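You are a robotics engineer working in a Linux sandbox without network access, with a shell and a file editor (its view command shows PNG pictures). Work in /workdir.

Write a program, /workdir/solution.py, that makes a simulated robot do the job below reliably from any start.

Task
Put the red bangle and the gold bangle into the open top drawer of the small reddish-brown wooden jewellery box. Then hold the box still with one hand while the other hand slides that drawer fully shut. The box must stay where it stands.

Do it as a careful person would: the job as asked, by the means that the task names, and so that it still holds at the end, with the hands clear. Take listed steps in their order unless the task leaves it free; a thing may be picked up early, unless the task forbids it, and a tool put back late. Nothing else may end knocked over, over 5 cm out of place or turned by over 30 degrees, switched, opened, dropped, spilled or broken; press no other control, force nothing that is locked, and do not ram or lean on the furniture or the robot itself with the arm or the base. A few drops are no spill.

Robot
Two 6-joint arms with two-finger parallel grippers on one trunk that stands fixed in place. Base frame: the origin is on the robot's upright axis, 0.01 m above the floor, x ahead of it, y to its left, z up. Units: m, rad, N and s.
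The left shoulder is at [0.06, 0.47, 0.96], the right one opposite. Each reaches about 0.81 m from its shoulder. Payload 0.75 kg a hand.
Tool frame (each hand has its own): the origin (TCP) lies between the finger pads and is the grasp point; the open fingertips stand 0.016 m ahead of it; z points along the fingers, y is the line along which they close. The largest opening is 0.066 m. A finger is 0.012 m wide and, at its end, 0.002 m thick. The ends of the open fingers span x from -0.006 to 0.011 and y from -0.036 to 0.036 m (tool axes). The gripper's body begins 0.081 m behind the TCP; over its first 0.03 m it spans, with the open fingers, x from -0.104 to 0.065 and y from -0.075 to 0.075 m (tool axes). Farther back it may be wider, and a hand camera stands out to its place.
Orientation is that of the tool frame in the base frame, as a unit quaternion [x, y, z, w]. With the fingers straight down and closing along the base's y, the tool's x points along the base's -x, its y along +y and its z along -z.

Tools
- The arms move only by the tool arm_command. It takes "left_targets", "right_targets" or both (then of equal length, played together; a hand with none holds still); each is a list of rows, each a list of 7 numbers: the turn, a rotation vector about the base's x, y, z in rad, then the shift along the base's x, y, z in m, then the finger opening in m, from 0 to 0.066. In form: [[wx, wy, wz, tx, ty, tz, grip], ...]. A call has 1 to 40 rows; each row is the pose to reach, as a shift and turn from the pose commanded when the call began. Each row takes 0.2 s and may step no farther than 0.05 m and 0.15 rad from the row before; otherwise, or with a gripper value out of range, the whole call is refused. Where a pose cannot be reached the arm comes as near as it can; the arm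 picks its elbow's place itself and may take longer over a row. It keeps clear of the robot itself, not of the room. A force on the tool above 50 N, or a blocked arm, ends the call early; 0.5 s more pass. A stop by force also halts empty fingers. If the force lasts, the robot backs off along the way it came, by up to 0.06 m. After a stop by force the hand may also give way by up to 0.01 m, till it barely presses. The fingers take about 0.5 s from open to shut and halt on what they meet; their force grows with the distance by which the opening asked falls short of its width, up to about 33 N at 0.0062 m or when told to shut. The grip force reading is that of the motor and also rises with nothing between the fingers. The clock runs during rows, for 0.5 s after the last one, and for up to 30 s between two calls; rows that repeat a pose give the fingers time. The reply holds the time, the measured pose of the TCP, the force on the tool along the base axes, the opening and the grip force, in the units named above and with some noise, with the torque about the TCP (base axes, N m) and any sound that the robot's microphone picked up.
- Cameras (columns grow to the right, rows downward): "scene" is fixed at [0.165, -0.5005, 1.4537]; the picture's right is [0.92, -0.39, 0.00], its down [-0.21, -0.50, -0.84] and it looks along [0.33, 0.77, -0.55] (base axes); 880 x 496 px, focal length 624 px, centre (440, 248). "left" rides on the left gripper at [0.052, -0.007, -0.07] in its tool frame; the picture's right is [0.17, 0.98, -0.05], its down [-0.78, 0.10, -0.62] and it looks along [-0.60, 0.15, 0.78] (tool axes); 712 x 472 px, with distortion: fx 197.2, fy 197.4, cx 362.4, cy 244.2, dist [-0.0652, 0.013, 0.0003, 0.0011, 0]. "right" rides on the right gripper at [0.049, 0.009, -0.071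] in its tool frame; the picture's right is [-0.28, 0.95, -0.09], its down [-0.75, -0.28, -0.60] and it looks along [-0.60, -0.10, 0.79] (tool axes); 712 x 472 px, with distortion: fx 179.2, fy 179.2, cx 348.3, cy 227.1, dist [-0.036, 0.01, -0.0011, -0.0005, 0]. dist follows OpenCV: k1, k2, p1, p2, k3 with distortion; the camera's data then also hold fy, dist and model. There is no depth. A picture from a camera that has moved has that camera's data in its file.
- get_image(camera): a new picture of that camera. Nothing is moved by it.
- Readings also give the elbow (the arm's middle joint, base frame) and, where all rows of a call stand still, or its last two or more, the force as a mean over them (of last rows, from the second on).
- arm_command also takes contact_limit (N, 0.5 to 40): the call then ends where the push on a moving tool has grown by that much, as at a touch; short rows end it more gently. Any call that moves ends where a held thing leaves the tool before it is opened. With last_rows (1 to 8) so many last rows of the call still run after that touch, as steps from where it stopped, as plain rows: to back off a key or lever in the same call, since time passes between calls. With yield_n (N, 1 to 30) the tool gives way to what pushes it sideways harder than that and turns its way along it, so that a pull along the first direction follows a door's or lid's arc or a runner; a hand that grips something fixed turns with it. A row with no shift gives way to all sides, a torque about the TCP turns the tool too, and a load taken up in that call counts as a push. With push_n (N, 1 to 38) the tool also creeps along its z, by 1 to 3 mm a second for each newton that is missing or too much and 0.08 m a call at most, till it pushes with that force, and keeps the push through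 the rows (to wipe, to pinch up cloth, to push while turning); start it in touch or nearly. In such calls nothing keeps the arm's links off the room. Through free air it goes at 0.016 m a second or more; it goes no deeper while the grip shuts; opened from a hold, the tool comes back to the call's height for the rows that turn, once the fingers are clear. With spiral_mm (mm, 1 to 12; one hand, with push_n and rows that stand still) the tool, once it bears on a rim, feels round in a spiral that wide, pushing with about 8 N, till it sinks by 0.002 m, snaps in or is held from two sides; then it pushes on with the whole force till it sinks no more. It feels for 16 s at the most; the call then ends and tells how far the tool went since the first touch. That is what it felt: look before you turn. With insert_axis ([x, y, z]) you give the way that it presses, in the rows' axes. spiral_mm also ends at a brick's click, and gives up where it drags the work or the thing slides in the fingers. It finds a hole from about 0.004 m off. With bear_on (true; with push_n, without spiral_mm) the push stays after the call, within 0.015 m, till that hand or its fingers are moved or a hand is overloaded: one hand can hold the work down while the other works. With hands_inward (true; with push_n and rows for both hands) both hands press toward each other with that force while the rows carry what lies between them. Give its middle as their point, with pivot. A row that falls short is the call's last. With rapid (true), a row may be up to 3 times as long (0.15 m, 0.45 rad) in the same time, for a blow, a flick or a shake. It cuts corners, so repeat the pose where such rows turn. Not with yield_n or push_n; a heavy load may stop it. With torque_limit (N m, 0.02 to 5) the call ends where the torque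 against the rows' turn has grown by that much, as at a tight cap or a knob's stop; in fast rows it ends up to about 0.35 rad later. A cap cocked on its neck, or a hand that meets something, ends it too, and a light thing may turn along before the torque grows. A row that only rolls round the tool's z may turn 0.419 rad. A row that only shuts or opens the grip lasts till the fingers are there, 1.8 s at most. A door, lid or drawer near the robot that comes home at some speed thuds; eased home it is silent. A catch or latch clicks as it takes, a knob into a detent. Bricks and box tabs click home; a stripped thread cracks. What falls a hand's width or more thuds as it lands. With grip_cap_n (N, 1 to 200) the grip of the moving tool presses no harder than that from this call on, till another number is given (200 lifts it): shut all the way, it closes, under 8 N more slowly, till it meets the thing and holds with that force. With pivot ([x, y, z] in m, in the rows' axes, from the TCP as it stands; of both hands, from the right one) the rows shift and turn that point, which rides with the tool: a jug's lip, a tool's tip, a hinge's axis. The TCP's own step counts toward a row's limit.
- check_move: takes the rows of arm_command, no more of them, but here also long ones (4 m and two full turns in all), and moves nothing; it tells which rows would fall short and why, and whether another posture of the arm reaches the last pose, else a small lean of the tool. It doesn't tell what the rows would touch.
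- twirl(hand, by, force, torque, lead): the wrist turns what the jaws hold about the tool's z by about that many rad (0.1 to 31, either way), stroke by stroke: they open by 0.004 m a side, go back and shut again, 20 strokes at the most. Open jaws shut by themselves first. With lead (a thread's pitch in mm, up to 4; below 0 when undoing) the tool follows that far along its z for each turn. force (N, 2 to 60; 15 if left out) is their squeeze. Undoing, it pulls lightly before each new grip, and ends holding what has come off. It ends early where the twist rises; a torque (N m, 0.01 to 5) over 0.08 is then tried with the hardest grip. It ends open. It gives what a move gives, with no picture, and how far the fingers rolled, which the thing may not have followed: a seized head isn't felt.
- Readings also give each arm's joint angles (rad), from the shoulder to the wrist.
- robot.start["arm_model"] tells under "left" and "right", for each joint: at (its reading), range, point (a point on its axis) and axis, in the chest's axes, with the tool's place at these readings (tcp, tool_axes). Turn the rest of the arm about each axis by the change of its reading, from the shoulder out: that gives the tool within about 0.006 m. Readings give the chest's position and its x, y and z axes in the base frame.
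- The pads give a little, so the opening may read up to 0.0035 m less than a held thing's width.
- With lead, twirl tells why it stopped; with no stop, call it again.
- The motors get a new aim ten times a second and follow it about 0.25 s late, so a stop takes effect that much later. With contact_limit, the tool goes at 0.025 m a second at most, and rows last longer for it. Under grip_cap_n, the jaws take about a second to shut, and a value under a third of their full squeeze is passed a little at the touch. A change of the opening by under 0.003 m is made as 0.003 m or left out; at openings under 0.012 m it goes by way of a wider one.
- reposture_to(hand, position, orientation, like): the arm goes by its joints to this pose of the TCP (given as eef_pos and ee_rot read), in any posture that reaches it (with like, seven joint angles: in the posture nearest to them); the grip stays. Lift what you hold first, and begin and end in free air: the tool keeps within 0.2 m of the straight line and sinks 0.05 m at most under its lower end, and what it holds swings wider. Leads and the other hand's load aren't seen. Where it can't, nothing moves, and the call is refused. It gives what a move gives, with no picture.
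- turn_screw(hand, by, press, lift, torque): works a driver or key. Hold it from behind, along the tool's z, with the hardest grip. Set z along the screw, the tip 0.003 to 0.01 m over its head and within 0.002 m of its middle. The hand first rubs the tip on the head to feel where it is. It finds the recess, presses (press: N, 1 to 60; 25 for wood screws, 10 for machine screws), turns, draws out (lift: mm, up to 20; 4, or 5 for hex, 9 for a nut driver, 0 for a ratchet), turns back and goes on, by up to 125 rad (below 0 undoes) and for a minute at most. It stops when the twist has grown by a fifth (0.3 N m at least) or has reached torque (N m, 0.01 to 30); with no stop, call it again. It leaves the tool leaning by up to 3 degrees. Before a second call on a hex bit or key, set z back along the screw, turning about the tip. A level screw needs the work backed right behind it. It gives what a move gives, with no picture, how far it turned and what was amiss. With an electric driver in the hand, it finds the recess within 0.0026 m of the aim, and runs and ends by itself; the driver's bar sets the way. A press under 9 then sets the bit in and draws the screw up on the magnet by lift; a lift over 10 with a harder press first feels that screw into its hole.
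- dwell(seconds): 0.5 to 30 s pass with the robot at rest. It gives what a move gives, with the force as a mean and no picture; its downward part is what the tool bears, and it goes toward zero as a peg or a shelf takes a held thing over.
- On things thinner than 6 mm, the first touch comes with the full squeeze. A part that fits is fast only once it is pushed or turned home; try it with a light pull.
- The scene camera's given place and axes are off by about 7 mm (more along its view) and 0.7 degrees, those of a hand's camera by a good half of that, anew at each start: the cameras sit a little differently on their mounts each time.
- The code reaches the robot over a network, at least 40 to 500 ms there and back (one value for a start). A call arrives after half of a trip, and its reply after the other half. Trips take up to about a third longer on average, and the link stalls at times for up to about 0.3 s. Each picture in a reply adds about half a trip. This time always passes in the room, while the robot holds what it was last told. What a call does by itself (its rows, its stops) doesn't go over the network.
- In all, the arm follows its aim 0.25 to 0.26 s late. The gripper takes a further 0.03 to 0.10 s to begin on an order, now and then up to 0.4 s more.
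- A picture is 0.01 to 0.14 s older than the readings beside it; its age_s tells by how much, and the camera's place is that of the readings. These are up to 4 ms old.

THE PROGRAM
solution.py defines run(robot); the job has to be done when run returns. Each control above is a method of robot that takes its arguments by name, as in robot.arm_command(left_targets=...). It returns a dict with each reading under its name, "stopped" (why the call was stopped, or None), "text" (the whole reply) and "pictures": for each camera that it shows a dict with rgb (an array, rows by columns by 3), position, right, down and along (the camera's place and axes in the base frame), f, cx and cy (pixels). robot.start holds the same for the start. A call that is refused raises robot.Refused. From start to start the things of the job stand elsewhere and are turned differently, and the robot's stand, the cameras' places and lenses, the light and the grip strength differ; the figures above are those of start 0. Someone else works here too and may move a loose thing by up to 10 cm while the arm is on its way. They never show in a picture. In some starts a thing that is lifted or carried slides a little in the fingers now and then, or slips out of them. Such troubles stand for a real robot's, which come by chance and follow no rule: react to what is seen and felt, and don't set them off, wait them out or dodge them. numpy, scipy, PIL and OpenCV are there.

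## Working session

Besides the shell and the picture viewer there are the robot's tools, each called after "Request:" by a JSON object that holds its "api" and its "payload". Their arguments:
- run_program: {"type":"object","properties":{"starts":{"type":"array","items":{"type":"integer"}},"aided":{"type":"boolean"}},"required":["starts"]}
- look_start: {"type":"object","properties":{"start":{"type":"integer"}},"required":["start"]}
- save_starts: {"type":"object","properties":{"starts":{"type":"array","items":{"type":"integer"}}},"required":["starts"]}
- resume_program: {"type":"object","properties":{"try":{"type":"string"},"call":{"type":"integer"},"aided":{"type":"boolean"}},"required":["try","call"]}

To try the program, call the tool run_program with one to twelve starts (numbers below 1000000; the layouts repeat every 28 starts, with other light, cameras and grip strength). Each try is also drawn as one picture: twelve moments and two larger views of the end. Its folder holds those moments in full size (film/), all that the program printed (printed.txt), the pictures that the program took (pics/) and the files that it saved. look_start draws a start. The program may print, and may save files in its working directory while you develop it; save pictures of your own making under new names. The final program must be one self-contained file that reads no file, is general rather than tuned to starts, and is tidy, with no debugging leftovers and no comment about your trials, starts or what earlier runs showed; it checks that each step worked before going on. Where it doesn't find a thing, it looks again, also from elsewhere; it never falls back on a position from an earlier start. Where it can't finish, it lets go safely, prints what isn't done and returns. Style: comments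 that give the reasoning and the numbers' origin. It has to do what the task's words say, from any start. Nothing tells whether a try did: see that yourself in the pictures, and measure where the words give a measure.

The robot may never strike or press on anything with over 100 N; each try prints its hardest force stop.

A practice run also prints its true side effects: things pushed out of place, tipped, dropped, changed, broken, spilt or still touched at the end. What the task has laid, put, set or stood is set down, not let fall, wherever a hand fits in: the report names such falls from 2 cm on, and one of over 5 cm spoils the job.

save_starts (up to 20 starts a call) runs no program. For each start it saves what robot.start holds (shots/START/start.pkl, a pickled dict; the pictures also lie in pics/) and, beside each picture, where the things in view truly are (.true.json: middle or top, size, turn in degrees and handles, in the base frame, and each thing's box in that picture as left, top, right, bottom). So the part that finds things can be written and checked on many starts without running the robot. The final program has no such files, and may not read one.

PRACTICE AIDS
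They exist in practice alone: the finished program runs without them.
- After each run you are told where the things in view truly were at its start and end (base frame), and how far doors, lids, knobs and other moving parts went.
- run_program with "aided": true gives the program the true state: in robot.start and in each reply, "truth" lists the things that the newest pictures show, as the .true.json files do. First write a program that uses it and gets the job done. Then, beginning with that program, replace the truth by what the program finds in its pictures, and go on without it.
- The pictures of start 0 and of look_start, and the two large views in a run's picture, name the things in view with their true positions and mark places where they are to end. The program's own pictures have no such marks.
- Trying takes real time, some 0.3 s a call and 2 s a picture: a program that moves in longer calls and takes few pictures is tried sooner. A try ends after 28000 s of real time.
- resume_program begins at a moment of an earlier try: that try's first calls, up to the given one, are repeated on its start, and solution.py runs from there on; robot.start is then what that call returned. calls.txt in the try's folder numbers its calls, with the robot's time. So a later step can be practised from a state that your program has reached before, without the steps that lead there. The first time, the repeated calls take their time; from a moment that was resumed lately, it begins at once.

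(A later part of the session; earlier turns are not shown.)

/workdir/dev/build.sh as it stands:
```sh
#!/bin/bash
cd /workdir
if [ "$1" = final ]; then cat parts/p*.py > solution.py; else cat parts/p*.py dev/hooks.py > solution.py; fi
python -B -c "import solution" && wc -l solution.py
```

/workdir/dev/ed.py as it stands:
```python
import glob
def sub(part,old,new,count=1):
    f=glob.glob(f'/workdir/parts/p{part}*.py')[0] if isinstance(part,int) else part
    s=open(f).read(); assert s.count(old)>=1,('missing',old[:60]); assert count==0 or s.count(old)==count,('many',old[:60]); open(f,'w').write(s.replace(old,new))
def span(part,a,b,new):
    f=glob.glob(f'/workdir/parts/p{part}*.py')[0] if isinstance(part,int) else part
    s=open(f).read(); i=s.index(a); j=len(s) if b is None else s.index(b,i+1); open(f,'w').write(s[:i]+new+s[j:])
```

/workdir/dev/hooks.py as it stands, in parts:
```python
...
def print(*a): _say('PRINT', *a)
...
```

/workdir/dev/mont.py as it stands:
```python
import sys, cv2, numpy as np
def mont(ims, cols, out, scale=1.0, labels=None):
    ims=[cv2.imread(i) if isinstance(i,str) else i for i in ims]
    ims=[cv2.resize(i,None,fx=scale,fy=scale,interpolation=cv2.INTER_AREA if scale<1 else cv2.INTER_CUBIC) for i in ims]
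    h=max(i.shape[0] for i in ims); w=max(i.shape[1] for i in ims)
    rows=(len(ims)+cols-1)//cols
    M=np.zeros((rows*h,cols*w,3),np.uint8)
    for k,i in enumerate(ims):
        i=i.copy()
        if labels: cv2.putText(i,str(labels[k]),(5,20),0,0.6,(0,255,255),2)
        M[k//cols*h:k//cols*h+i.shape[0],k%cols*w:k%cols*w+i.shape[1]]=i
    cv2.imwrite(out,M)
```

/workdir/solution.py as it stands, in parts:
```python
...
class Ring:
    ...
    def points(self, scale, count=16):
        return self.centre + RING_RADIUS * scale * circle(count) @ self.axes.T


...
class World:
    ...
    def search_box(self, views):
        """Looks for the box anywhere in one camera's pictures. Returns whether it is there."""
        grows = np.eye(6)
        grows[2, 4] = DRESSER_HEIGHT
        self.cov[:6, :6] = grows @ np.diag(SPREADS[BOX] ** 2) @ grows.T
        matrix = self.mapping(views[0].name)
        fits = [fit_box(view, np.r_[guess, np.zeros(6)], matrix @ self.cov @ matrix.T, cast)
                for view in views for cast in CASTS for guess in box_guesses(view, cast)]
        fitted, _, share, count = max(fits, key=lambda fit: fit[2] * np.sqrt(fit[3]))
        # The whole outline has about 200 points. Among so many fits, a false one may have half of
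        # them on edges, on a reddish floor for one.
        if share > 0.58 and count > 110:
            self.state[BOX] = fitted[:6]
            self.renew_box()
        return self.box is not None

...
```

View /workdir/runs/026_start162/film.png

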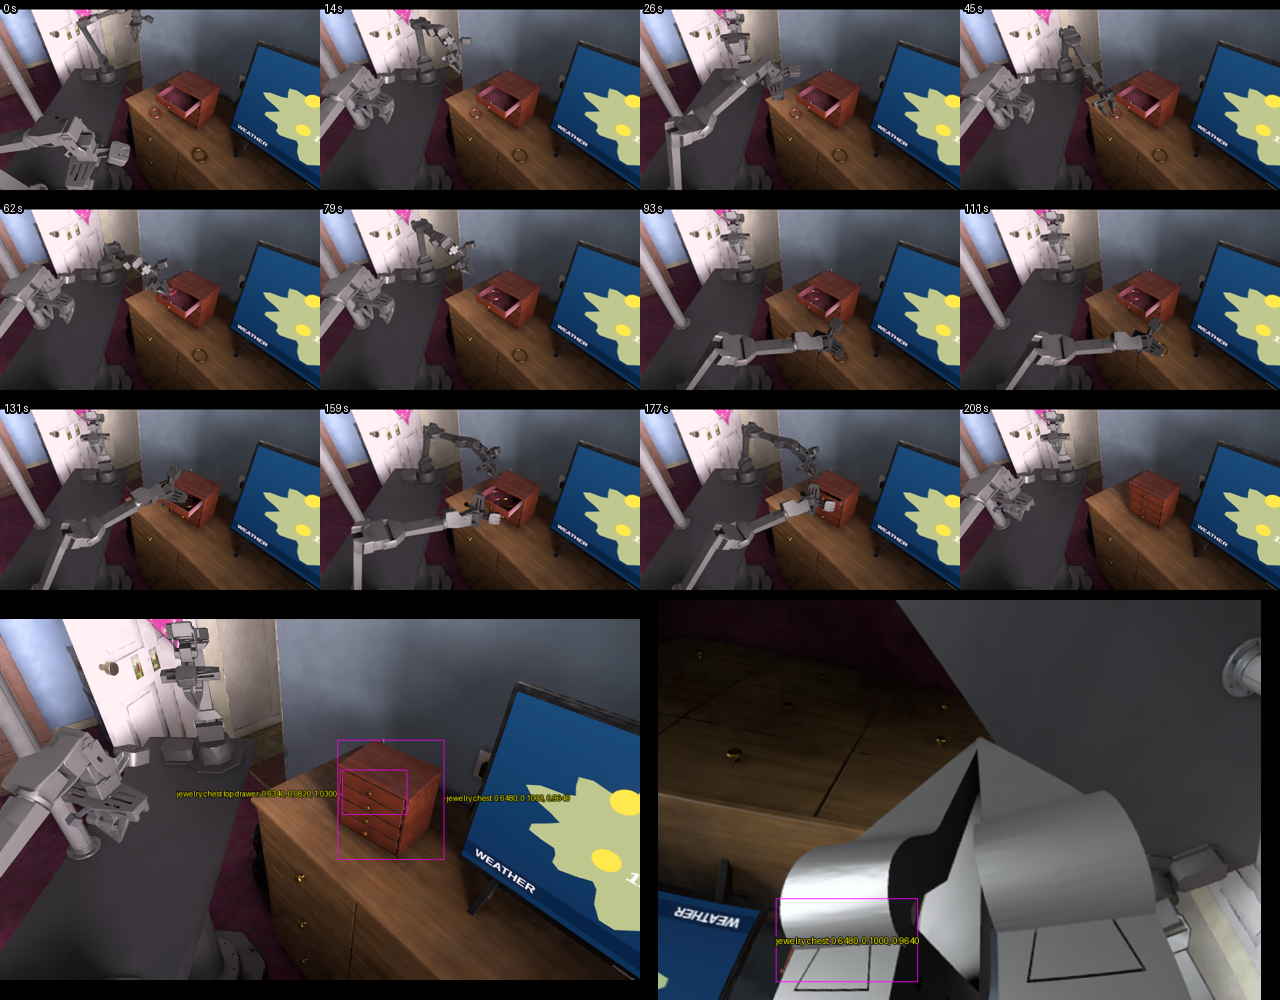

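```bash
cd /workdir && cat > dev/t_shift.py <<'E'
import cv2,glob,sys,numpy as np
fs=sorted(glob.glob(f'/workdir/runs/{sys.argv[1]}/film/*.png')); x0,y0,x1,y1=map(float,sys.argv[2:6])
ims=[cv2.imread(f) for f in fs]; h,w=ims[0].shape[:2]; print(w,h)
x0,x1,y0,y1=int(x0*w),int(x1*w),int(y0*h),int(y1*h)
def e(im):
    im=np.log(im.astype(np.float32)+8); g=im[...,2]-im[...,1]; return cv2.resize(g[y0-6:y1+6,x0-6:x1+6],None,fx=8,fy=8,interpolation=cv2.INTER_CUBIC)
t=e(ims[0])[48:-48,48:-48]
for f,im in zip(fs,ims):
    r=cv2.matchTemplate(e(im),t,cv2.TM_CCOEFF_NORMED); _,s,_,p=cv2.minMaxLoc(r); print(f[-12:],(np.array(p)-48)/8,round(s,2))
E
python dev/t_shift.py 026_start162 .64 .40 .71 .62; sed -n 105,157p runs/026_start162/calls.txt | awk '{printf "%s:%s ",$1,$2}'
```

```text
640 400
lm/00_0s.png [0. 0.] 1.0
m/01_14s.png [0.125 0.125] 0.99
m/02_26s.png [0.125 0.   ] 0.99
m/03_45s.png [0.125 0.125] 0.99
m/04_62s.png [0.125 0.125] 0.99
m/05_79s.png [0.125 0.125] 0.99
m/06_93s.png [0.125 0.   ] 0.99
/07_111s.png [0.125 0.   ] 0.99
/08_131s.png [ 1.625 -1.25 ] 0.98
/09_159s.png [ 1.625 -1.25 ] 0.98
/10_177s.png [ 1.625 -1.25 ] 0.98
/11_208s.png [ 1.5   -1.375] 0.99
105:150.9 106:152.0 107:152.9 108:153.7 109:154.5 110:155.2 111:156.0 112:156.7 113:157.5 114:158.2 115:159.0 116:159.7 117:160.5 118:161.2 119:162.0 120:162.8 121:163.5 122:164.3 123:165.0 124:165.8 125:166.9 126:167.9 127:168.8 128:169.8 129:170.7 130:171.7 131:172.6 132:173.6 133:174.3 134:175.1 135:175.8 136:176.6 137:177.4 138:178.1 139:178.9 140:179.7 141:180.5 142:181.2 143:182.0 144:182.7 145:183.5 146:184.3 147:185.2 148:185.9 149:186.7 150:187.4 151:188.2 152:192.3 153:194.5 154:199.2 155:202.9 156:202.9 157:208.1 
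```

```bash
cd /workdir && sed -n 80,99p runs/026_start162/calls.txt | awk '{printf "%s:%s ",$1,$2}'; echo; python - <<'E'
import sys; sys.path.insert(0,'/workdir/dev')
import cv2
from mont import mont
d='runs/026_start162/pics/'
n=['102_right','118_right','120_right']
f=cv2.imread('runs/026_start162/film/08_131s.png')[100:260,250:490]
mont([cv2.imread(d+x+'.png') for x in n]+[cv2.resize(f,(712,472),interpolation=cv2.INTER_CUBIC)],2,'dev/m1.png',1,n+['film'])
E
for r in 162 190; do awk '/put_in gold/,/shut_drawer/' runs/028_start$r/log.txt | grep -v "rings\|fingers" | cut -c1-260; done
```

```text
80:107.8 81:107.8 82:110.7 83:114.4 84:114.4 85:116.2 86:117.2 87:119.2 88:120.7 89:122.1 90:123.2 91:124.2 92:125.5 93:126.5 94:127.2 95:128.0 96:131.4 97:131.4 98:134.5 99:134.5 
 77 104.9 == put_in gold
 78 108.8   travel right [-2 1 3] q [0.68 0.83 0.58 0.30 0.92 -0.51] bias [-1 1 2 1 -3 -0] open 0.0076
 79 108.8 view right ok 0.20 91 boxerr [2.7 -2.2 2.1 0.1 -1.2 -2.0] cam [-0.7 -1.8 2.6 -3.0 -7.7 -3.6] true bangles [-40 -82 150]t0 [33 -121 198]t5
 79 108.8 held [6.9 -32.9 14.4] -> [6.9 -33.0 17.0] tilt 1 at [36 -117 196] score 0.84/-0.39 open 0.0076
 79 108.8 lay tilt 51 tip 6 [39 -91 161]
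 80 110.0   glide right [1 -0 0] F [26 21 9]
 81 112.0   glide right [0 0 0] F [6 4 8]
 83 113.9   glide right [-3 1 -5][1 -2 -2] F [-26 -19 -10]
 84 115.0   glide right [-0 1 0] F [-26 -22 -11]
 88 118.7   feel right exp 9.7 went 7.1 3.4/0.0/2 4.7/0.9/9 2.9/4.2/6 7.1/2.2/8 
 90 120.4   grip right 0.017 0.0175 0.0
 91 123.7   back right [-1 1 7][-9 -7 -10][0 1 -0] open 0.0175
 92 123.7 view right ok 0.31 73 boxerr [2.8 -2.4 2.2 0.2 -1.2 -1.2] cam [-0.7 -1.8 2.6 -2.6 -7.7 -3.5] true bangles [-40 -82 150]t0 [33 -91 150]t0
 93 126.6   travel right [2 -0 6] q [0.65 0.20 1.36 0.39 0.79 -0.65] bias [-3 -3 12 11 -7 -12] open 0.0175
 94 126.6 view right ok 0.34 147 boxerr [2.9 -2.1 2.4 0.1 -1.3 -0.1] cam [-0.2 -1.8 2.9 -2.7 -6.3 -3.5] true bangles [-40 -83 150]t0 [34 -91 150]t0
 94 126.6 == shut_drawer
 77 116.5 == put_in gold
 78 120.6   travel right [1 -0 2] q [0.66 0.81 0.65 0.34 0.84 -0.56] bias [1 -2 8 5 -7 -4] open 0.0066
 79 120.6 view right ok 0.26 100 boxerr [1.0 -2.6 0.1 0.5 -1.1 -6.2] cam [-0.5 -1.4 3.1 -3.7 -8.0 -1.3] true bangles [-43 -81 152]t0 [40 -117 197]t7
 79 120.6 held [3.7 -29.4 14.2] -> [3.6 -29.6 15.0] tilt 7 at [40 -113 196] score 0.68/-0.18 open 0.0066
 79 120.6 lay tilt 53 tip 2 [39 -87 163]
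 80 122.2   glide right [-0 1 1] F [25 19 7]
 83 126.7   glide right [-1 1 -3][-1 0 -5][1 -2 -2] F [-13 -9 -10]
 84 128.2   glide right [-1 -1 2] F [-24 -19 -9]
 85 129.5   glide right [-1 1 2] F [-27 -22 -11]
 94 138.1   feel right exp 11.3 went 16.5 -2.4/3.3/-0 2.4/0.7/8 3.2/2.2/8 6.5/1.1/7 10.1/0.0/7 13.6/0.0/6 16.0/0.0/6 17.2/1.0/7 16.5/4.0/8 
 96 140.1   grip right 0.017 0.0166 0.0
 97 143.4   back right [-0 0 1][-8 -5 -9][1 -3 0] open 0.0166
 98 143.4 view right ok 0.28 101 boxerr [0.8 -1.7 0.2 0.5 -1.1 -5.7] cam [-0.5 -1.4 3.2 -3.3 -8.1 -1.2] true bangles [-43 -81 152]t0 [37 -89 152]t0
 99 146.0   travel right [0 2 3] q [0.78 0.58 0.83 -0.03 0.96 -0.54] bias [0 5 -7 -1 4 1] open 0.0166
100 146.0 view right ok 0.37 126 boxerr [1.2 -1.2 0.2 0.5 -1.1 -2.3] cam [-1.0 -1.1 3.0 0.1 -4.1 0.5] true bangles [-43 -82 152]t0 [37 -90 152]t0
100 146.0 == shut_drawer
```

View /workdir/dev/m1.png

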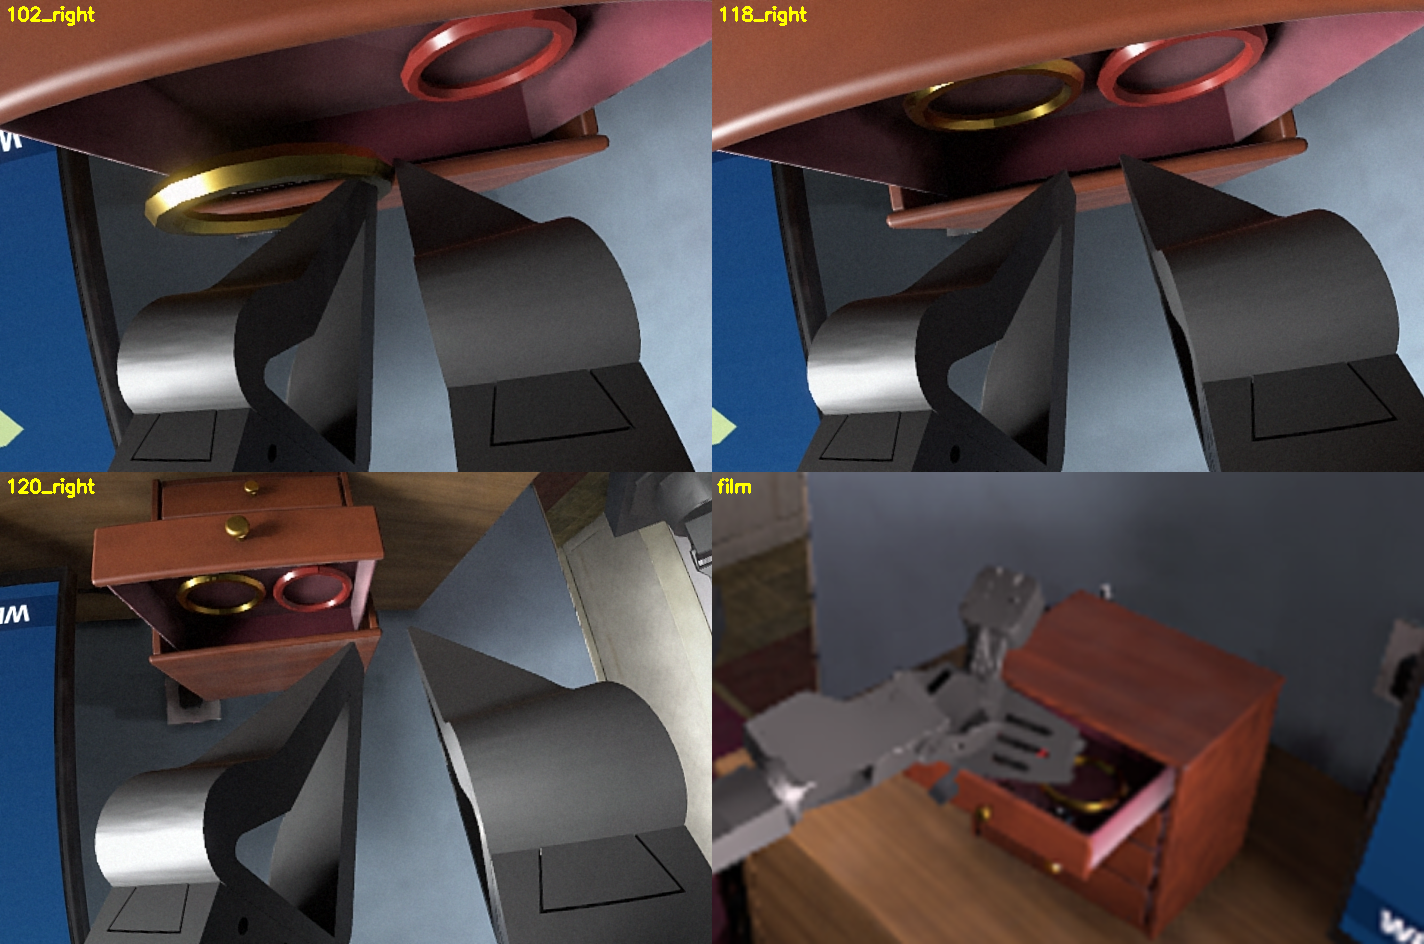

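```bash
cd /workdir && python - <<'E'
import sys; sys.path.insert(0,'/workdir/dev')
from ed import *
sub(6,'''        # The whole outline has about 200 points. Among so many fits, a false one may have half of
        # them on edges, on a reddish floor for one.
''','''        # The whole outline has about 200 points. The best of so many false fits can have half of
        # them on edges, so more is asked here than of a single fit.
''')
E
dev/build.sh final; awk 'length>100' solution.py; grep -n -i "start [0-9]\|trial\|earlier run\|debug\|truth" solution.py
```

```text
1958 solution.py
605:        trials = np.vstack([mean, mean + random.standard_normal((draws, 6)) @ root.T])
606:        twist = turn(trials[:, :3] * prior[:3])
607:        centres = pivot + twist @ (ring.centre - pivot) + trials[:, 3:] * prior[3:]
609:        order = np.argsort(0.004 * (trials ** 2).sum(1) - score)[:20]
610:        mean = trials[order[0]]
611:        root = np.linalg.cholesky(0.7 * np.cov(trials[order].T) + 1e-4 * np.eye(6))
```

Request:
{"api": "run_program", "payload": {"starts": [212,213,214,215,216,217,218,219,220,221,222,223]}}

```text
start 212: the program ran to its end; ended at 206 s after 141 calls; force stops 0; side effects: none; picture: runs/029_start212/film.png
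truly, at the start (base frame, m): bangle middle [0.526, 0.144, 0.835], turned 86.0 degrees; jewels drawer4 top [0.508, -0.083, 0.991], turned -98.0 degrees; bangle middle [0.491, -0.264, 0.835], turned 161.0 degrees; jewelry chest middle [0.617, -0.098, 0.935], turned -98.0 degrees; jewelry chest top drawer middle [0.489, -0.08, 0.999], slid to 0.107 (shut 0.0, open 0.107); finger ring middle [0.464, -0.12, 0.994], turned -95.0 degrees
truly, at the end (base frame, m): bangle middle [0.635, -0.053, 0.996], turned 80.0 degrees; bangle middle [0.627, -0.14, 0.996], turned 79.0 degrees; jewelry chest middle [0.618, -0.098, 0.935], turned -98.0 degrees; jewelry chest top drawer middle [0.596, -0.095, 0.999], slid to 0.0 (shut 0.0, open 0.107)
truly, parts that move: jewelry chest top drawer slides from 0 (shut) to 107 (open) mm: 107 at the start, -0 to 107 on the way, 0 at the end; jewelry chest third drawer slides from 0 (shut) to 107 (open) mm: 0 at the start, 0 to 0 on the way, 0 at the end; jewelry chest second drawer slides from 0 (shut) to 107 (open) mm: 0 at the start, 0 to 0 on the way, 0 at the end; jewelry chest bottom drawer slides from 0 (shut) to 107 (open) mm: 0 at the start, 0 to 0 on the way, 0 at the end; bureau top left drawer slides from 0 (shut) to 346 (open) mm: 0 at the start, 0 to 0 on the way, 0 at the end; bureau top centre drawer slides from 0 (shut) to 346 (open) mm: 0 at the start, 0 to 0 on the way, 0 at the end
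Done.

start 213: the program ran to its end; ended at 191 s after 144 calls; force stops 0; side effects: none; picture: runs/029_start213/film.png
truly, at the start (base frame, m): bangle middle [0.566, 0.197, 0.865], turned 19.0 degrees; jewels drawer4 top [0.438, 0.022, 1.025], turned -123.0 degrees; bangle middle [0.504, -0.276, 0.865], turned 16.0 degrees; jewelry chest middle [0.53, -0.039, 0.968], turned -123.0 degrees; jewelry chest top drawer middle [0.422, 0.033, 1.033], slid to 0.1068 (shut 0.0, open 0.109); finger ring middle [0.433, 0.1, 1.028], turned -123.0 degrees; finger ring middle [0.406, 0.055, 1.028], turned -124.0 degrees
truly, at the end (base frame, m): bangle middle [0.569, -0.006, 1.029], turned 54.0 degrees; bangle middle [0.522, -0.085, 1.029], turned -1.0 degrees; jewelry chest middle [0.53, -0.039, 0.968], turned -123.0 degrees; jewelry chest top drawer middle [0.511, -0.026, 1.033], slid to 0.0 (shut 0.0, open 0.109)
truly, parts that move: jewelry chest top drawer slides from 0 (shut) to 109 (open) mm: 106.8 at the start, -0 to 106.8 on the way, 0 at the end; jewelry chest third drawer slides from 0 (shut) to 109 (open) mm: 0 at the start, 0 to 0 on the way, 0 at the end; jewelry chest second drawer slides from 0 (shut) to 109 (open) mm: 0 at the start, 0 to 0 on the way, 0 at the end; jewelry chest bottom drawer slides from 0 (shut) to 109 (open) mm: 0 at the start, 0 to 0 on the way, 0 at the end; bureau top left drawer slides from 0 (shut) to 353 (open) mm: 0 at the start, 0 to 0 on the way, 0 at the end; bureau top centre drawer slides from 0 (shut) to 353 (open) mm: 0 at the start, 0 to 0 on the way, 0 at the end
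Done.

start 214: the program ran to its end; ended at 253 s after 145 calls; force stops 0; side effects: none; picture: runs/029_start214/film.png
truly, at the start (base frame, m): bangle middle [0.548, 0.145, 0.845], turned 94.0 degrees; jewels drawer4 top [0.514, -0.117, 1.001], turned -100.0 degrees; bangle middle [0.446, -0.24, 0.845], turned -117.0 degrees; jewelry chest middle [0.619, -0.135, 0.945], turned -100.0 degrees; jewelry chest top drawer middle [0.495, -0.114, 1.008], slid to 0.104 (shut 0.0, open 0.106); finger ring middle [0.469, -0.152, 1.004], turned -97.0 degrees; television middle [0.641, -0.702, 1.091], turned -95.0 degrees; finger ring middle [0.472, -0.1, 1.004], turned -101.0 degrees
truly, at the end (base frame, m): bangle middle [0.631, -0.092, 1.005], turned 88.0 degrees; jewels drawer4 top [0.617, -0.134, 1.001], turned -100.0 degrees; bangle middle [0.631, -0.178, 1.005], turned -133.0 degrees; jewelry chest middle [0.62, -0.135, 0.945], turned -100.0 degrees; jewelry chest top drawer middle [0.598, -0.131, 1.008], slid to 0.0 (shut 0.0, open 0.106)
truly, parts that move: jewelry chest top drawer slides from 0 (shut) to 106 (open) mm: 104 at the start, -0 to 104 on the way, 0 at the end; jewelry chest third drawer slides from 0 (shut) to 106 (open) mm: 0 at the start, 0 to 0 on the way, 0 at the end; jewelry chest second drawer slides from 0 (shut) to 106 (open) mm: 0 at the start, 0 to 0 on the way, 0 at the end; jewelry chest bottom drawer slides from 0 (shut) to 106 (open) mm: 0 at the start, 0 to 0 on the way, 0 at the end; bureau top left drawer slides from 0 (shut) to 344 (open) mm: 0 at the start, 0 to 0 on the way, 0 at the end; bureau top centre drawer slides from 0 (shut) to 344 (open) mm: -0 at the start, -0 to -0 on the way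, -0 at the end
Done.

start 215: the program ran to its end; ended at 211 s after 143 calls; force stops 0; side effects: none; picture: runs/029_start215/film.png
truly, at the start (base frame, m): bangle middle [0.472, -0.149, 0.748], turned 55.0 degrees; jewels drawer4 top [0.426, -0.294, 0.887], turned -93.0 degrees; bangle middle [0.448, -0.478, 0.748], turned 116.0 degrees; jewelry chest middle [0.522, -0.299, 0.837], turned -93.0 degrees; jewelry chest top drawer middle [0.409, -0.293, 0.894], slid to 0.093 (shut 0.0, open 0.095); finger ring middle [0.39, -0.33, 0.89], turned -90.0 degrees; finger ring middle [0.387, -0.284, 0.89], turned -94.0 degrees; finger ring middle [0.388, -0.238, 0.89], turned -93.0 degrees; jewelry chest third drawer middle [0.502, -0.298, 0.852], slid to 0.0 (shut 0.0, open 0.095); jewelry chest second drawer middle [0.502, -0.298, 0.811], slid to 0.0 (shut 0.0, open 0.095)
truly, at the end (base frame, m): bangle middle [0.54, -0.262, 0.891], turned 100.0 degrees; bangle middle [0.541, -0.335, 0.891], turned 84.0 degrees; jewelry chest middle [0.522, -0.299, 0.837], turned -93.0 degrees; jewelry chest top drawer middle [0.502, -0.298, 0.894], slid to 0.0 (shut 0.0, open 0.095)
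truly, parts that move: jewelry chest top drawer slides from 0 (shut) to 95 (open) mm: 93 at the start, -0 to 93 on the way, 0 at the end; jewelry chest third drawer slides from 0 (shut) to 95 (open) mm: 0 at the start, 0 to 0 on the way, 0 at the end; jewelry chest second drawer slides from 0 (shut) to 95 (open) mm: 0 at the start, 0 to 0 on the way, 0 at the end; jewelry chest bottom drawer slides from 0 (shut) to 95 (open) mm: 0 at the start, 0 to 0 on the way, 0 at the end; bureau top left drawer slides from 0 (shut) to 307 (open) mm: 0 at the start, 0 to 0 on the way, 0 at the end; bureau middle left drawer slides from 0 (shut) to 307 (open) mm: 0 at the start, 0 to 0 on the way, 0 at the end; bureau top centre drawer slides from 0 (shut) to 307 (open) mm: 0 at the start, 0 to 0 on the way, 0 at the end; bureau middle centre drawer slides from 0 (shut) to 307 (open) mm: 0 at the start, 0 to 0 on the way, 0 at the end
Done.

start 216: the program ran to its end; ended at 222 s after 140 calls; force stops 0; side effects: none; picture: runs/029_start216/film.png
truly, at the start (base frame, m): bangle middle [0.303, 0.193, 0.875], turned -104.0 degrees; jewels drawer4 top [0.51, 0.03, 1.036], turned -52.0 degrees; bangle middle [0.519, -0.121, 0.875], turned 77.0 degrees; jewelry chest middle [0.592, 0.095, 0.978], turned -52.0 degrees; jewelry chest top drawer middle [0.495, 0.018, 1.043], slid to 0.1014 (shut 0.0, open 0.11); alarm clock middle [0.63, 0.303, 0.952], turned -7.0 degrees
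truly, at the end (base frame, m): bangle middle [0.58, 0.14, 1.04], turned -88.0 degrees; bangle middle [0.629, 0.066, 1.04], turned 93.0 degrees; jewelry chest middle [0.592, 0.095, 0.978], turned -52.0 degrees; jewelry chest top drawer middle [0.574, 0.081, 1.043], slid to 0.0 (shut 0.0, open 0.11); finger ring middle [0.514, 0.113, 1.039], turned -51.0 degrees
truly, parts that move: jewelry chest top drawer slides from 0 (shut) to 110 (open) mm: 101.4 at the start, -0 to 101.4 on the way, 0 at the end; jewelry chest third drawer slides from 0 (shut) to 110 (open) mm: 0 at the start, 0 to 0 on the way, 0 at the end; jewelry chest second drawer slides from 0 (shut) to 110 (open) mm: 0 at the start, 0 to 0 on the way, 0 at the end; jewelry chest bottom drawer slides from 0 (shut) to 110 (open) mm: 0 at the start, 0 to 0 on the way, 0 at the end; bureau top left drawer slides from 0 (shut) to 356 (open) mm: 0 at the start, 0 to 0 on the way, 0 at the end; bureau top centre drawer slides from 0 (shut) to 356 (open) mm: 0 at the start, 0 to 0 on the way, 0 at the end
Done.

start 217: the program ran to its end; ended at 234 s after 151 calls; force stops 0; side effects: none; picture: runs/029_start217/film.png
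truly, at the start (base frame, m): bangle middle [0.522, -0.076, 0.863], turned -41.0 degrees; jewels drawer4 top [0.439, -0.284, 1.023], turned -87.0 degrees; bangle middle [0.393, -0.435, 0.863], turned 147.0 degrees; jewelry chest middle [0.551, -0.278, 0.966], turned -87.0 degrees; jewelry chest top drawer middle [0.419, -0.286, 1.031], slid to 0.1096 (shut 0.0, open 0.11); finger ring middle [0.402, -0.331, 1.026], turned -84.0 degrees; finger ring middle [0.392, -0.277, 1.026], turned -88.0 degrees; finger ring middle [0.388, -0.225, 1.026], turned -86.0 degrees; jewelry chest third drawer middle [0.529, -0.279, 0.983], slid to 0.0 (shut 0.0, open 0.11); jewelry chest second drawer middle [0.529, -0.279, 0.935], slid to 0.0 (shut 0.0, open 0.11); jewelry chest bottom drawer middle [0.529, -0.279, 0.888], slid to 0.0 (shut 0.0, open 0.11)
truly, at the end (base frame, m): bangle middle [0.572, -0.321, 1.028], turned -49.0 degrees; jewels drawer4 top [0.548, -0.278, 1.023], turned -87.0 degrees; bangle middle [0.564, -0.233, 1.028], turned 41.0 degrees; jewelry chest middle [0.551, -0.278, 0.966], turned -87.0 degrees; jewelry chest top drawer middle [0.529, -0.279, 1.031], slid to 0.0 (shut 0.0, open 0.11); finger ring middle [0.511, -0.324, 1.026], turned -84.0 degrees; jewelry chest third drawer middle [0.529, -0.279, 0.983], slid to 0.0 (shut 0.0, open 0.11)
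truly, parts that move: jewelry chest top drawer slides from 0 (shut) to 110 (open) mm: 109.6 at the start, -0 to 109.6 on the way, 0 at the end; jewelry chest third drawer slides from 0 (shut) to 110 (open) mm: 0 at the start, 0 to 0 on the way, 0 at the end; jewelry chest second drawer slides from 0 (shut) to 110 (open) mm: 0 at the start, 0 to 0 on the way, 0 at the end; jewelry chest bottom drawer slides from 0 (shut) to 110 (open) mm: 0 at the start, 0 to 0 on the way, 0 at the end; bureau top left drawer slides from 0 (shut) to 355 (open) mm: 0 at the start, 0 to 0 on the way, 0 at the end; bureau top centre drawer slides from 0 (shut) to 355 (open) mm: 0 at the start, 0 to 0 on the way, 0 at the end
Done.

start 218: the program ran to its end; ended at 201 s after 148 calls; force stops 0; side effects: none; picture: runs/029_start218/film.png
truly, at the start (base frame, m): bangle middle [0.439, 0.085, 0.861], turned 166.0 degrees; jewels drawer4 top [0.567, 0.012, 1.022], turned -42.0 degrees; bangle middle [0.667, -0.193, 0.861], turned 24.0 degrees; jewelry chest middle [0.643, 0.097, 0.964], turned -42.0 degrees; jewelry chest top drawer middle [0.554, -0.003, 1.03], slid to 0.1103 (shut 0.0, open 0.11)
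truly, at the end (base frame, m): bangle middle [0.627, 0.141, 1.026], turned 174.0 degrees; bangle middle [0.683, 0.076, 1.026], turned 45.0 degrees; jewelry chest middle [0.644, 0.098, 0.964], turned -42.0 degrees; jewelry chest top drawer middle [0.629, 0.081, 1.03], slid to 0.0 (shut 0.0, open 0.11)
truly, parts that move: jewelry chest top drawer slides from 0 (shut) to 110 (open) mm: 110.3 at the start, -0 to 110.3 on the way, 0 at the end; jewelry chest third drawer slides from 0 (shut) to 110 (open) mm: 0 at the start, 0 to 0 on the way, 0 at the end; jewelry chest second drawer slides from 0 (shut) to 110 (open) mm: 0 at the start, 0 to 0 on the way, 0 at the end; jewelry chest bottom drawer slides from 0 (shut) to 110 (open) mm: 0 at the start, 0 to 0 on the way, 0 at the end; bureau top left drawer slides from 0 (shut) to 357 (open) mm: 0 at the start, 0 to 0 on the way, 0 at the end; bureau top centre drawer slides from 0 (shut) to 357 (open) mm: 0 at the start, 0 to 0 on the way, 0 at the end
Done.

start 219: the program ran to its end; ended at 255 s after 138 calls; force stops 0; side effects: none; picture: runs/029_start219/film.png
truly, at the start (base frame, m): bangle middle [0.369, 0.046, 0.872], turned -9.0 degrees; jewels drawer4 top [0.524, 0.011, 1.033], turned -46.0 degrees; bangle middle [0.534, -0.103, 0.872], turned 13.0 degrees; jewelry chest middle [0.605, 0.09, 0.975], turned -46.0 degrees; jewelry chest top drawer middle [0.51, -0.003, 1.041], slid to 0.1103 (shut 0.0, open 0.11); alarm clock middle [0.555, 0.346, 0.95], turned -37.0 degrees
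truly, at the end (base frame, m): bangle middle [0.645, 0.065, 1.037], turned -27.0 degrees; bangle middle [0.58, 0.133, 1.037], turned 17.0 degrees; jewelry chest middle [0.607, 0.092, 0.975], turned -46.0 degrees; jewelry chest top drawer middle [0.59, 0.076, 1.041], slid to 0.0 (shut 0.0, open 0.11)
truly, parts that move: jewelry chest top drawer slides from 0 (shut) to 110 (open) mm: 110.3 at the start, -0 to 110.3 on the way, 0 at the end; jewelry chest third drawer slides from 0 (shut) to 110 (open) mm: 0 at the start, 0 to 0 on the way, 0 at the end; jewelry chest second drawer slides from 0 (shut) to 110 (open) mm: 0 at the start, 0 to 0 on the way, 0 at the end; jewelry chest bottom drawer slides from 0 (shut) to 110 (open) mm: 0 at the start, 0 to 0.1 on the way, 0.1 at the end; bureau top left drawer slides from 0 (shut) to 357 (open) mm: 0 at the start, 0 to 0 on the way, 0 at the end; bureau top centre drawer slides from 0 (shut) to 357 (open) mm: 0 at the start, 0 to 0 on the way, 0 at the end
Done.

start 220: the program ran to its end; ended at 242 s after 172 calls; force stops 0; side effects: none; picture: runs/029_start220/film.png
truly, at the start (base frame, m): bangle middle [0.309, 0.172, 0.84], turned 119.0 degrees; jewels drawer4 top [0.535, -0.068, 0.995], turned -17.0 degrees; bangle middle [0.648, -0.204, 0.84], turned -43.0 degrees; jewelry chest middle [0.566, 0.036, 0.939], turned -17.0 degrees; jewelry chest top drawer middle [0.529, -0.086, 1.002], slid to 0.1056 (shut 0.0, open 0.106); alarm clock middle [0.576, 0.277, 0.915], turned -49.0 degrees
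truly, at the end (base frame, m): jewelry chest middle [0.567, 0.035, 0.939], turned -16.0 degrees; jewelry chest top drawer middle [0.561, 0.014, 1.002], slid to 0.0 (shut 0.0, open 0.106)
truly, parts that move: jewelry chest top drawer slides from 0 (shut) to 106 (open) mm: 105.6 at the start, -0 to 105.6 on the way, 0 at the end; jewelry chest third drawer slides from 0 (shut) to 106 (open) mm: 0 at the start, 0 to 0 on the way, 0 at the end; jewelry chest second drawer slides from 0 (shut) to 106 (open) mm: 0 at the start, 0 to 0 on the way, 0 at the end; jewelry chest bottom drawer slides from 0 (shut) to 106 (open) mm: 0 at the start, 0 to 0 on the way, 0 at the end; bureau top left drawer slides from 0 (shut) to 342 (open) mm: 0 at the start, 0 to 0 on the way, 0 at the end; bureau top centre drawer slides from 0 (shut) to 342 (open) mm: 0 at the start, 0 to 0 on the way, 0 at the end
Trouble: the drawer is not seen to be shut
Done.

start 221: the program ran to its end; ended at 239 s after 147 calls; force stops 0; side effects: none; picture: runs/029_start221/film.png
truly, at the start (base frame, m): bangle middle [0.407, 0.148, 0.841], turned 99.0 degrees; jewels drawer4 top [0.472, -0.047, 0.996], turned -36.0 degrees; bangle middle [0.7, -0.217, 0.841], turned -80.0 degrees; jewelry chest middle [0.536, 0.041, 0.941], turned -36.0 degrees; jewelry chest top drawer middle [0.461, -0.063, 1.004], slid to 0.106 (shut 0.0, open 0.106)
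truly, at the end (base frame, m): bangle middle [0.512, 0.079, 1.001], turned 86.0 degrees; jewels drawer4 top [0.535, 0.039, 0.996], turned -36.0 degrees; bangle middle [0.58, 0.033, 1.001], turned -56.0 degrees; jewelry chest middle [0.537, 0.042, 0.941], turned -36.0 degrees; jewelry chest top drawer middle [0.524, 0.024, 1.004], slid to 0.0 (shut 0.0, open 0.106)
truly, parts that move: jewelry chest top drawer slides from 0 (shut) to 106 (open) mm: 106 at the start, -0 to 106 on the way, 0 at the end; jewelry chest second drawer slides from 0 (shut) to 106 (open) mm: 0 at the start, 0 to 0 on the way, 0 at the end; jewelry chest bottom drawer slides from 0 (shut) to 106 (open) mm: 0 at the start, 0 to 0 on the way, 0 at the end; jewelry chest third drawer slides from 0 (shut) to 106 (open) mm: 0 at the start, 0 to 0 on the way, 0 at the end; bureau top left drawer slides from 0 (shut) to 343 (open) mm: 0 at the start, 0 to 0 on the way, 0 at the end; bureau top centre drawer slides from 0 (shut) to 343 (open) mm: 0 at the start, 0 to 0 on the way, 0 at the end
Done.

start 222: the program ran to its end; ended at 235 s after 132 calls; force stops 0; side effects: none; picture: runs/029_start222/film.png
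truly, at the start (base frame, m): bangle middle [0.414, 0.205, 0.759], turned -67.0 degrees; jewels drawer4 top [0.49, -0.038, 0.898], turned -42.0 degrees; bangle middle [0.544, -0.154, 0.759], turned -168.0 degrees; jewelry chest middle [0.555, 0.033, 0.848], turned -42.0 degrees; jewelry chest top drawer middle [0.479, -0.051, 0.905], slid to 0.0934 (shut 0.0, open 0.095); finger ring middle [0.423, -0.032, 0.901], turned -42.0 degrees; finger ring middle [0.457, -0.062, 0.901], turned -43.0 degrees; finger ring middle [0.495, -0.089, 0.901], turned -39.0 degrees; jewelry chest third drawer middle [0.542, 0.018, 0.863], slid to 0.0 (shut 0.0, open 0.095); alarm clock middle [0.517, 0.277, 0.826], turned -94.0 degrees; jewelry chest second drawer middle [0.542, 0.018, 0.822], slid to 0.0 (shut 0.0, open 0.095); jewelry chest bottom drawer middle [0.542, 0.018, 0.78], slid to 0.0 (shut 0.0, open 0.095)
truly, at the end (base frame, m): bangle middle [0.536, 0.069, 0.902], turned -55.0 degrees; jewels drawer4 top [0.554, 0.031, 0.898], turned -42.0 degrees; bangle middle [0.594, 0.019, 0.902], turned 129.0 degrees; jewelry chest middle [0.556, 0.033, 0.848], turned -42.0 degrees; jewelry chest top drawer middle [0.542, 0.018, 0.905], slid to 0.0 (shut 0.0, open 0.095)
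truly, parts that move: jewelry chest top drawer slides from 0 (shut) to 95 (open) mm: 93.4 at the start, -0 to 93.4 on the way, 0 at the end; jewelry chest third drawer slides from 0 (shut) to 95 (open) mm: 0 at the start, 0 to 0 on the way, 0 at the end; jewelry chest second drawer slides from 0 (shut) to 95 (open) mm: 0 at the start, 0 to 0 on the way, 0 at the end; jewelry chest bottom drawer slides from 0 (shut) to 95 (open) mm: 0 at the start, 0 to 0 on the way, 0 at the end; bureau top left drawer slides from 0 (shut) to 309 (open) mm: 0 at the start, 0 to 0 on the way, 0 at the end; bureau middle left drawer slides from 0 (shut) to 309 (open) mm: 0 at the start, 0 to 0 on the way, 0 at the end; bureau top centre drawer slides from 0 (shut) to 309 (open) mm: 0 at the start, 0 to 0 on the way, 0 at the end
Done.

start 223: the program ran to its end; ended at 210 s after 146 calls; force stops 0; side effects: none; picture: runs/029_start223/film.png
truly, at the start (base frame, m): bangle middle [0.426, 0.212, 0.851], turned 161.0 degrees; jewels drawer4 top [0.478, -0.024, 1.01], turned -66.0 degrees; bangle middle [0.647, -0.201, 0.851], turned 8.0 degrees; jewelry chest middle [0.579, 0.022, 0.953], turned -66.0 degrees; jewelry chest top drawer middle [0.46, -0.032, 1.017], slid to 0.1082 (shut 0.0, open 0.108)
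truly, at the end (base frame, m): bangle middle [0.581, 0.066, 1.014], turned 140.0 degrees; bangle middle [0.61, -0.009, 1.014], turned 31.0 degrees; jewelry chest middle [0.58, 0.023, 0.953], turned -65.0 degrees; jewelry chest top drawer middle [0.559, 0.013, 1.017], slid to 0.0 (shut 0.0, open 0.108)
truly, parts that move: jewelry chest top drawer slides from 0 (shut) to 108 (open) mm: 108.2 at the start, -0 to 108.2 on the way, 0 at the end; jewelry chest third drawer slides from 0 (shut) to 108 (open) mm: 0 at the start, 0 to 0 on the way, 0 at the end; jewelry chest second drawer slides from 0 (shut) to 108 (open) mm: 0 at the start, 0 to 0 on the way, 0 at the end; jewelry chest bottom drawer slides from 0 (shut) to 108 (open) mm: 0 at the start, 0 to 0 on the way, 0 at the end; bureau top left drawer slides from 0 (shut) to 350 (open) mm: 0 at the start, 0 to 0 on the way, 0 at the end; bureau top centre drawer slides from 0 (shut) to 350 (open) mm: 0 at the start, 0 to 0 on the way, 0 at the end
Done.
```

```bash
cd /workdir && cp solution.py dev/final_c.py && cmp solution.py runs/029_start220/solution.py && python - <<'E'
import sys,glob,os; sys.path.insert(0,'/workdir/dev')
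import cv2
from mont import mont
f=sorted(glob.glob('runs/029_start220/pics/*.png')); print([os.path.basename(x) for x in f[-12:]])
f=f[-9:]
mont([cv2.resize(cv2.imread(x),(534,354),interpolation=cv2.INTER_AREA) for x in f],3,'dev/m1.png',1,[os.path.basename(x) for x in f])
E
```

```text
['069_right.png', '085_right.png', '089_right.png', '106_right.png', '109_right.png', '113_left.png', '117_right.png', '163_right.png', '166_scene.png', '168_left.png', '173_right.png', '200_right.png']
```

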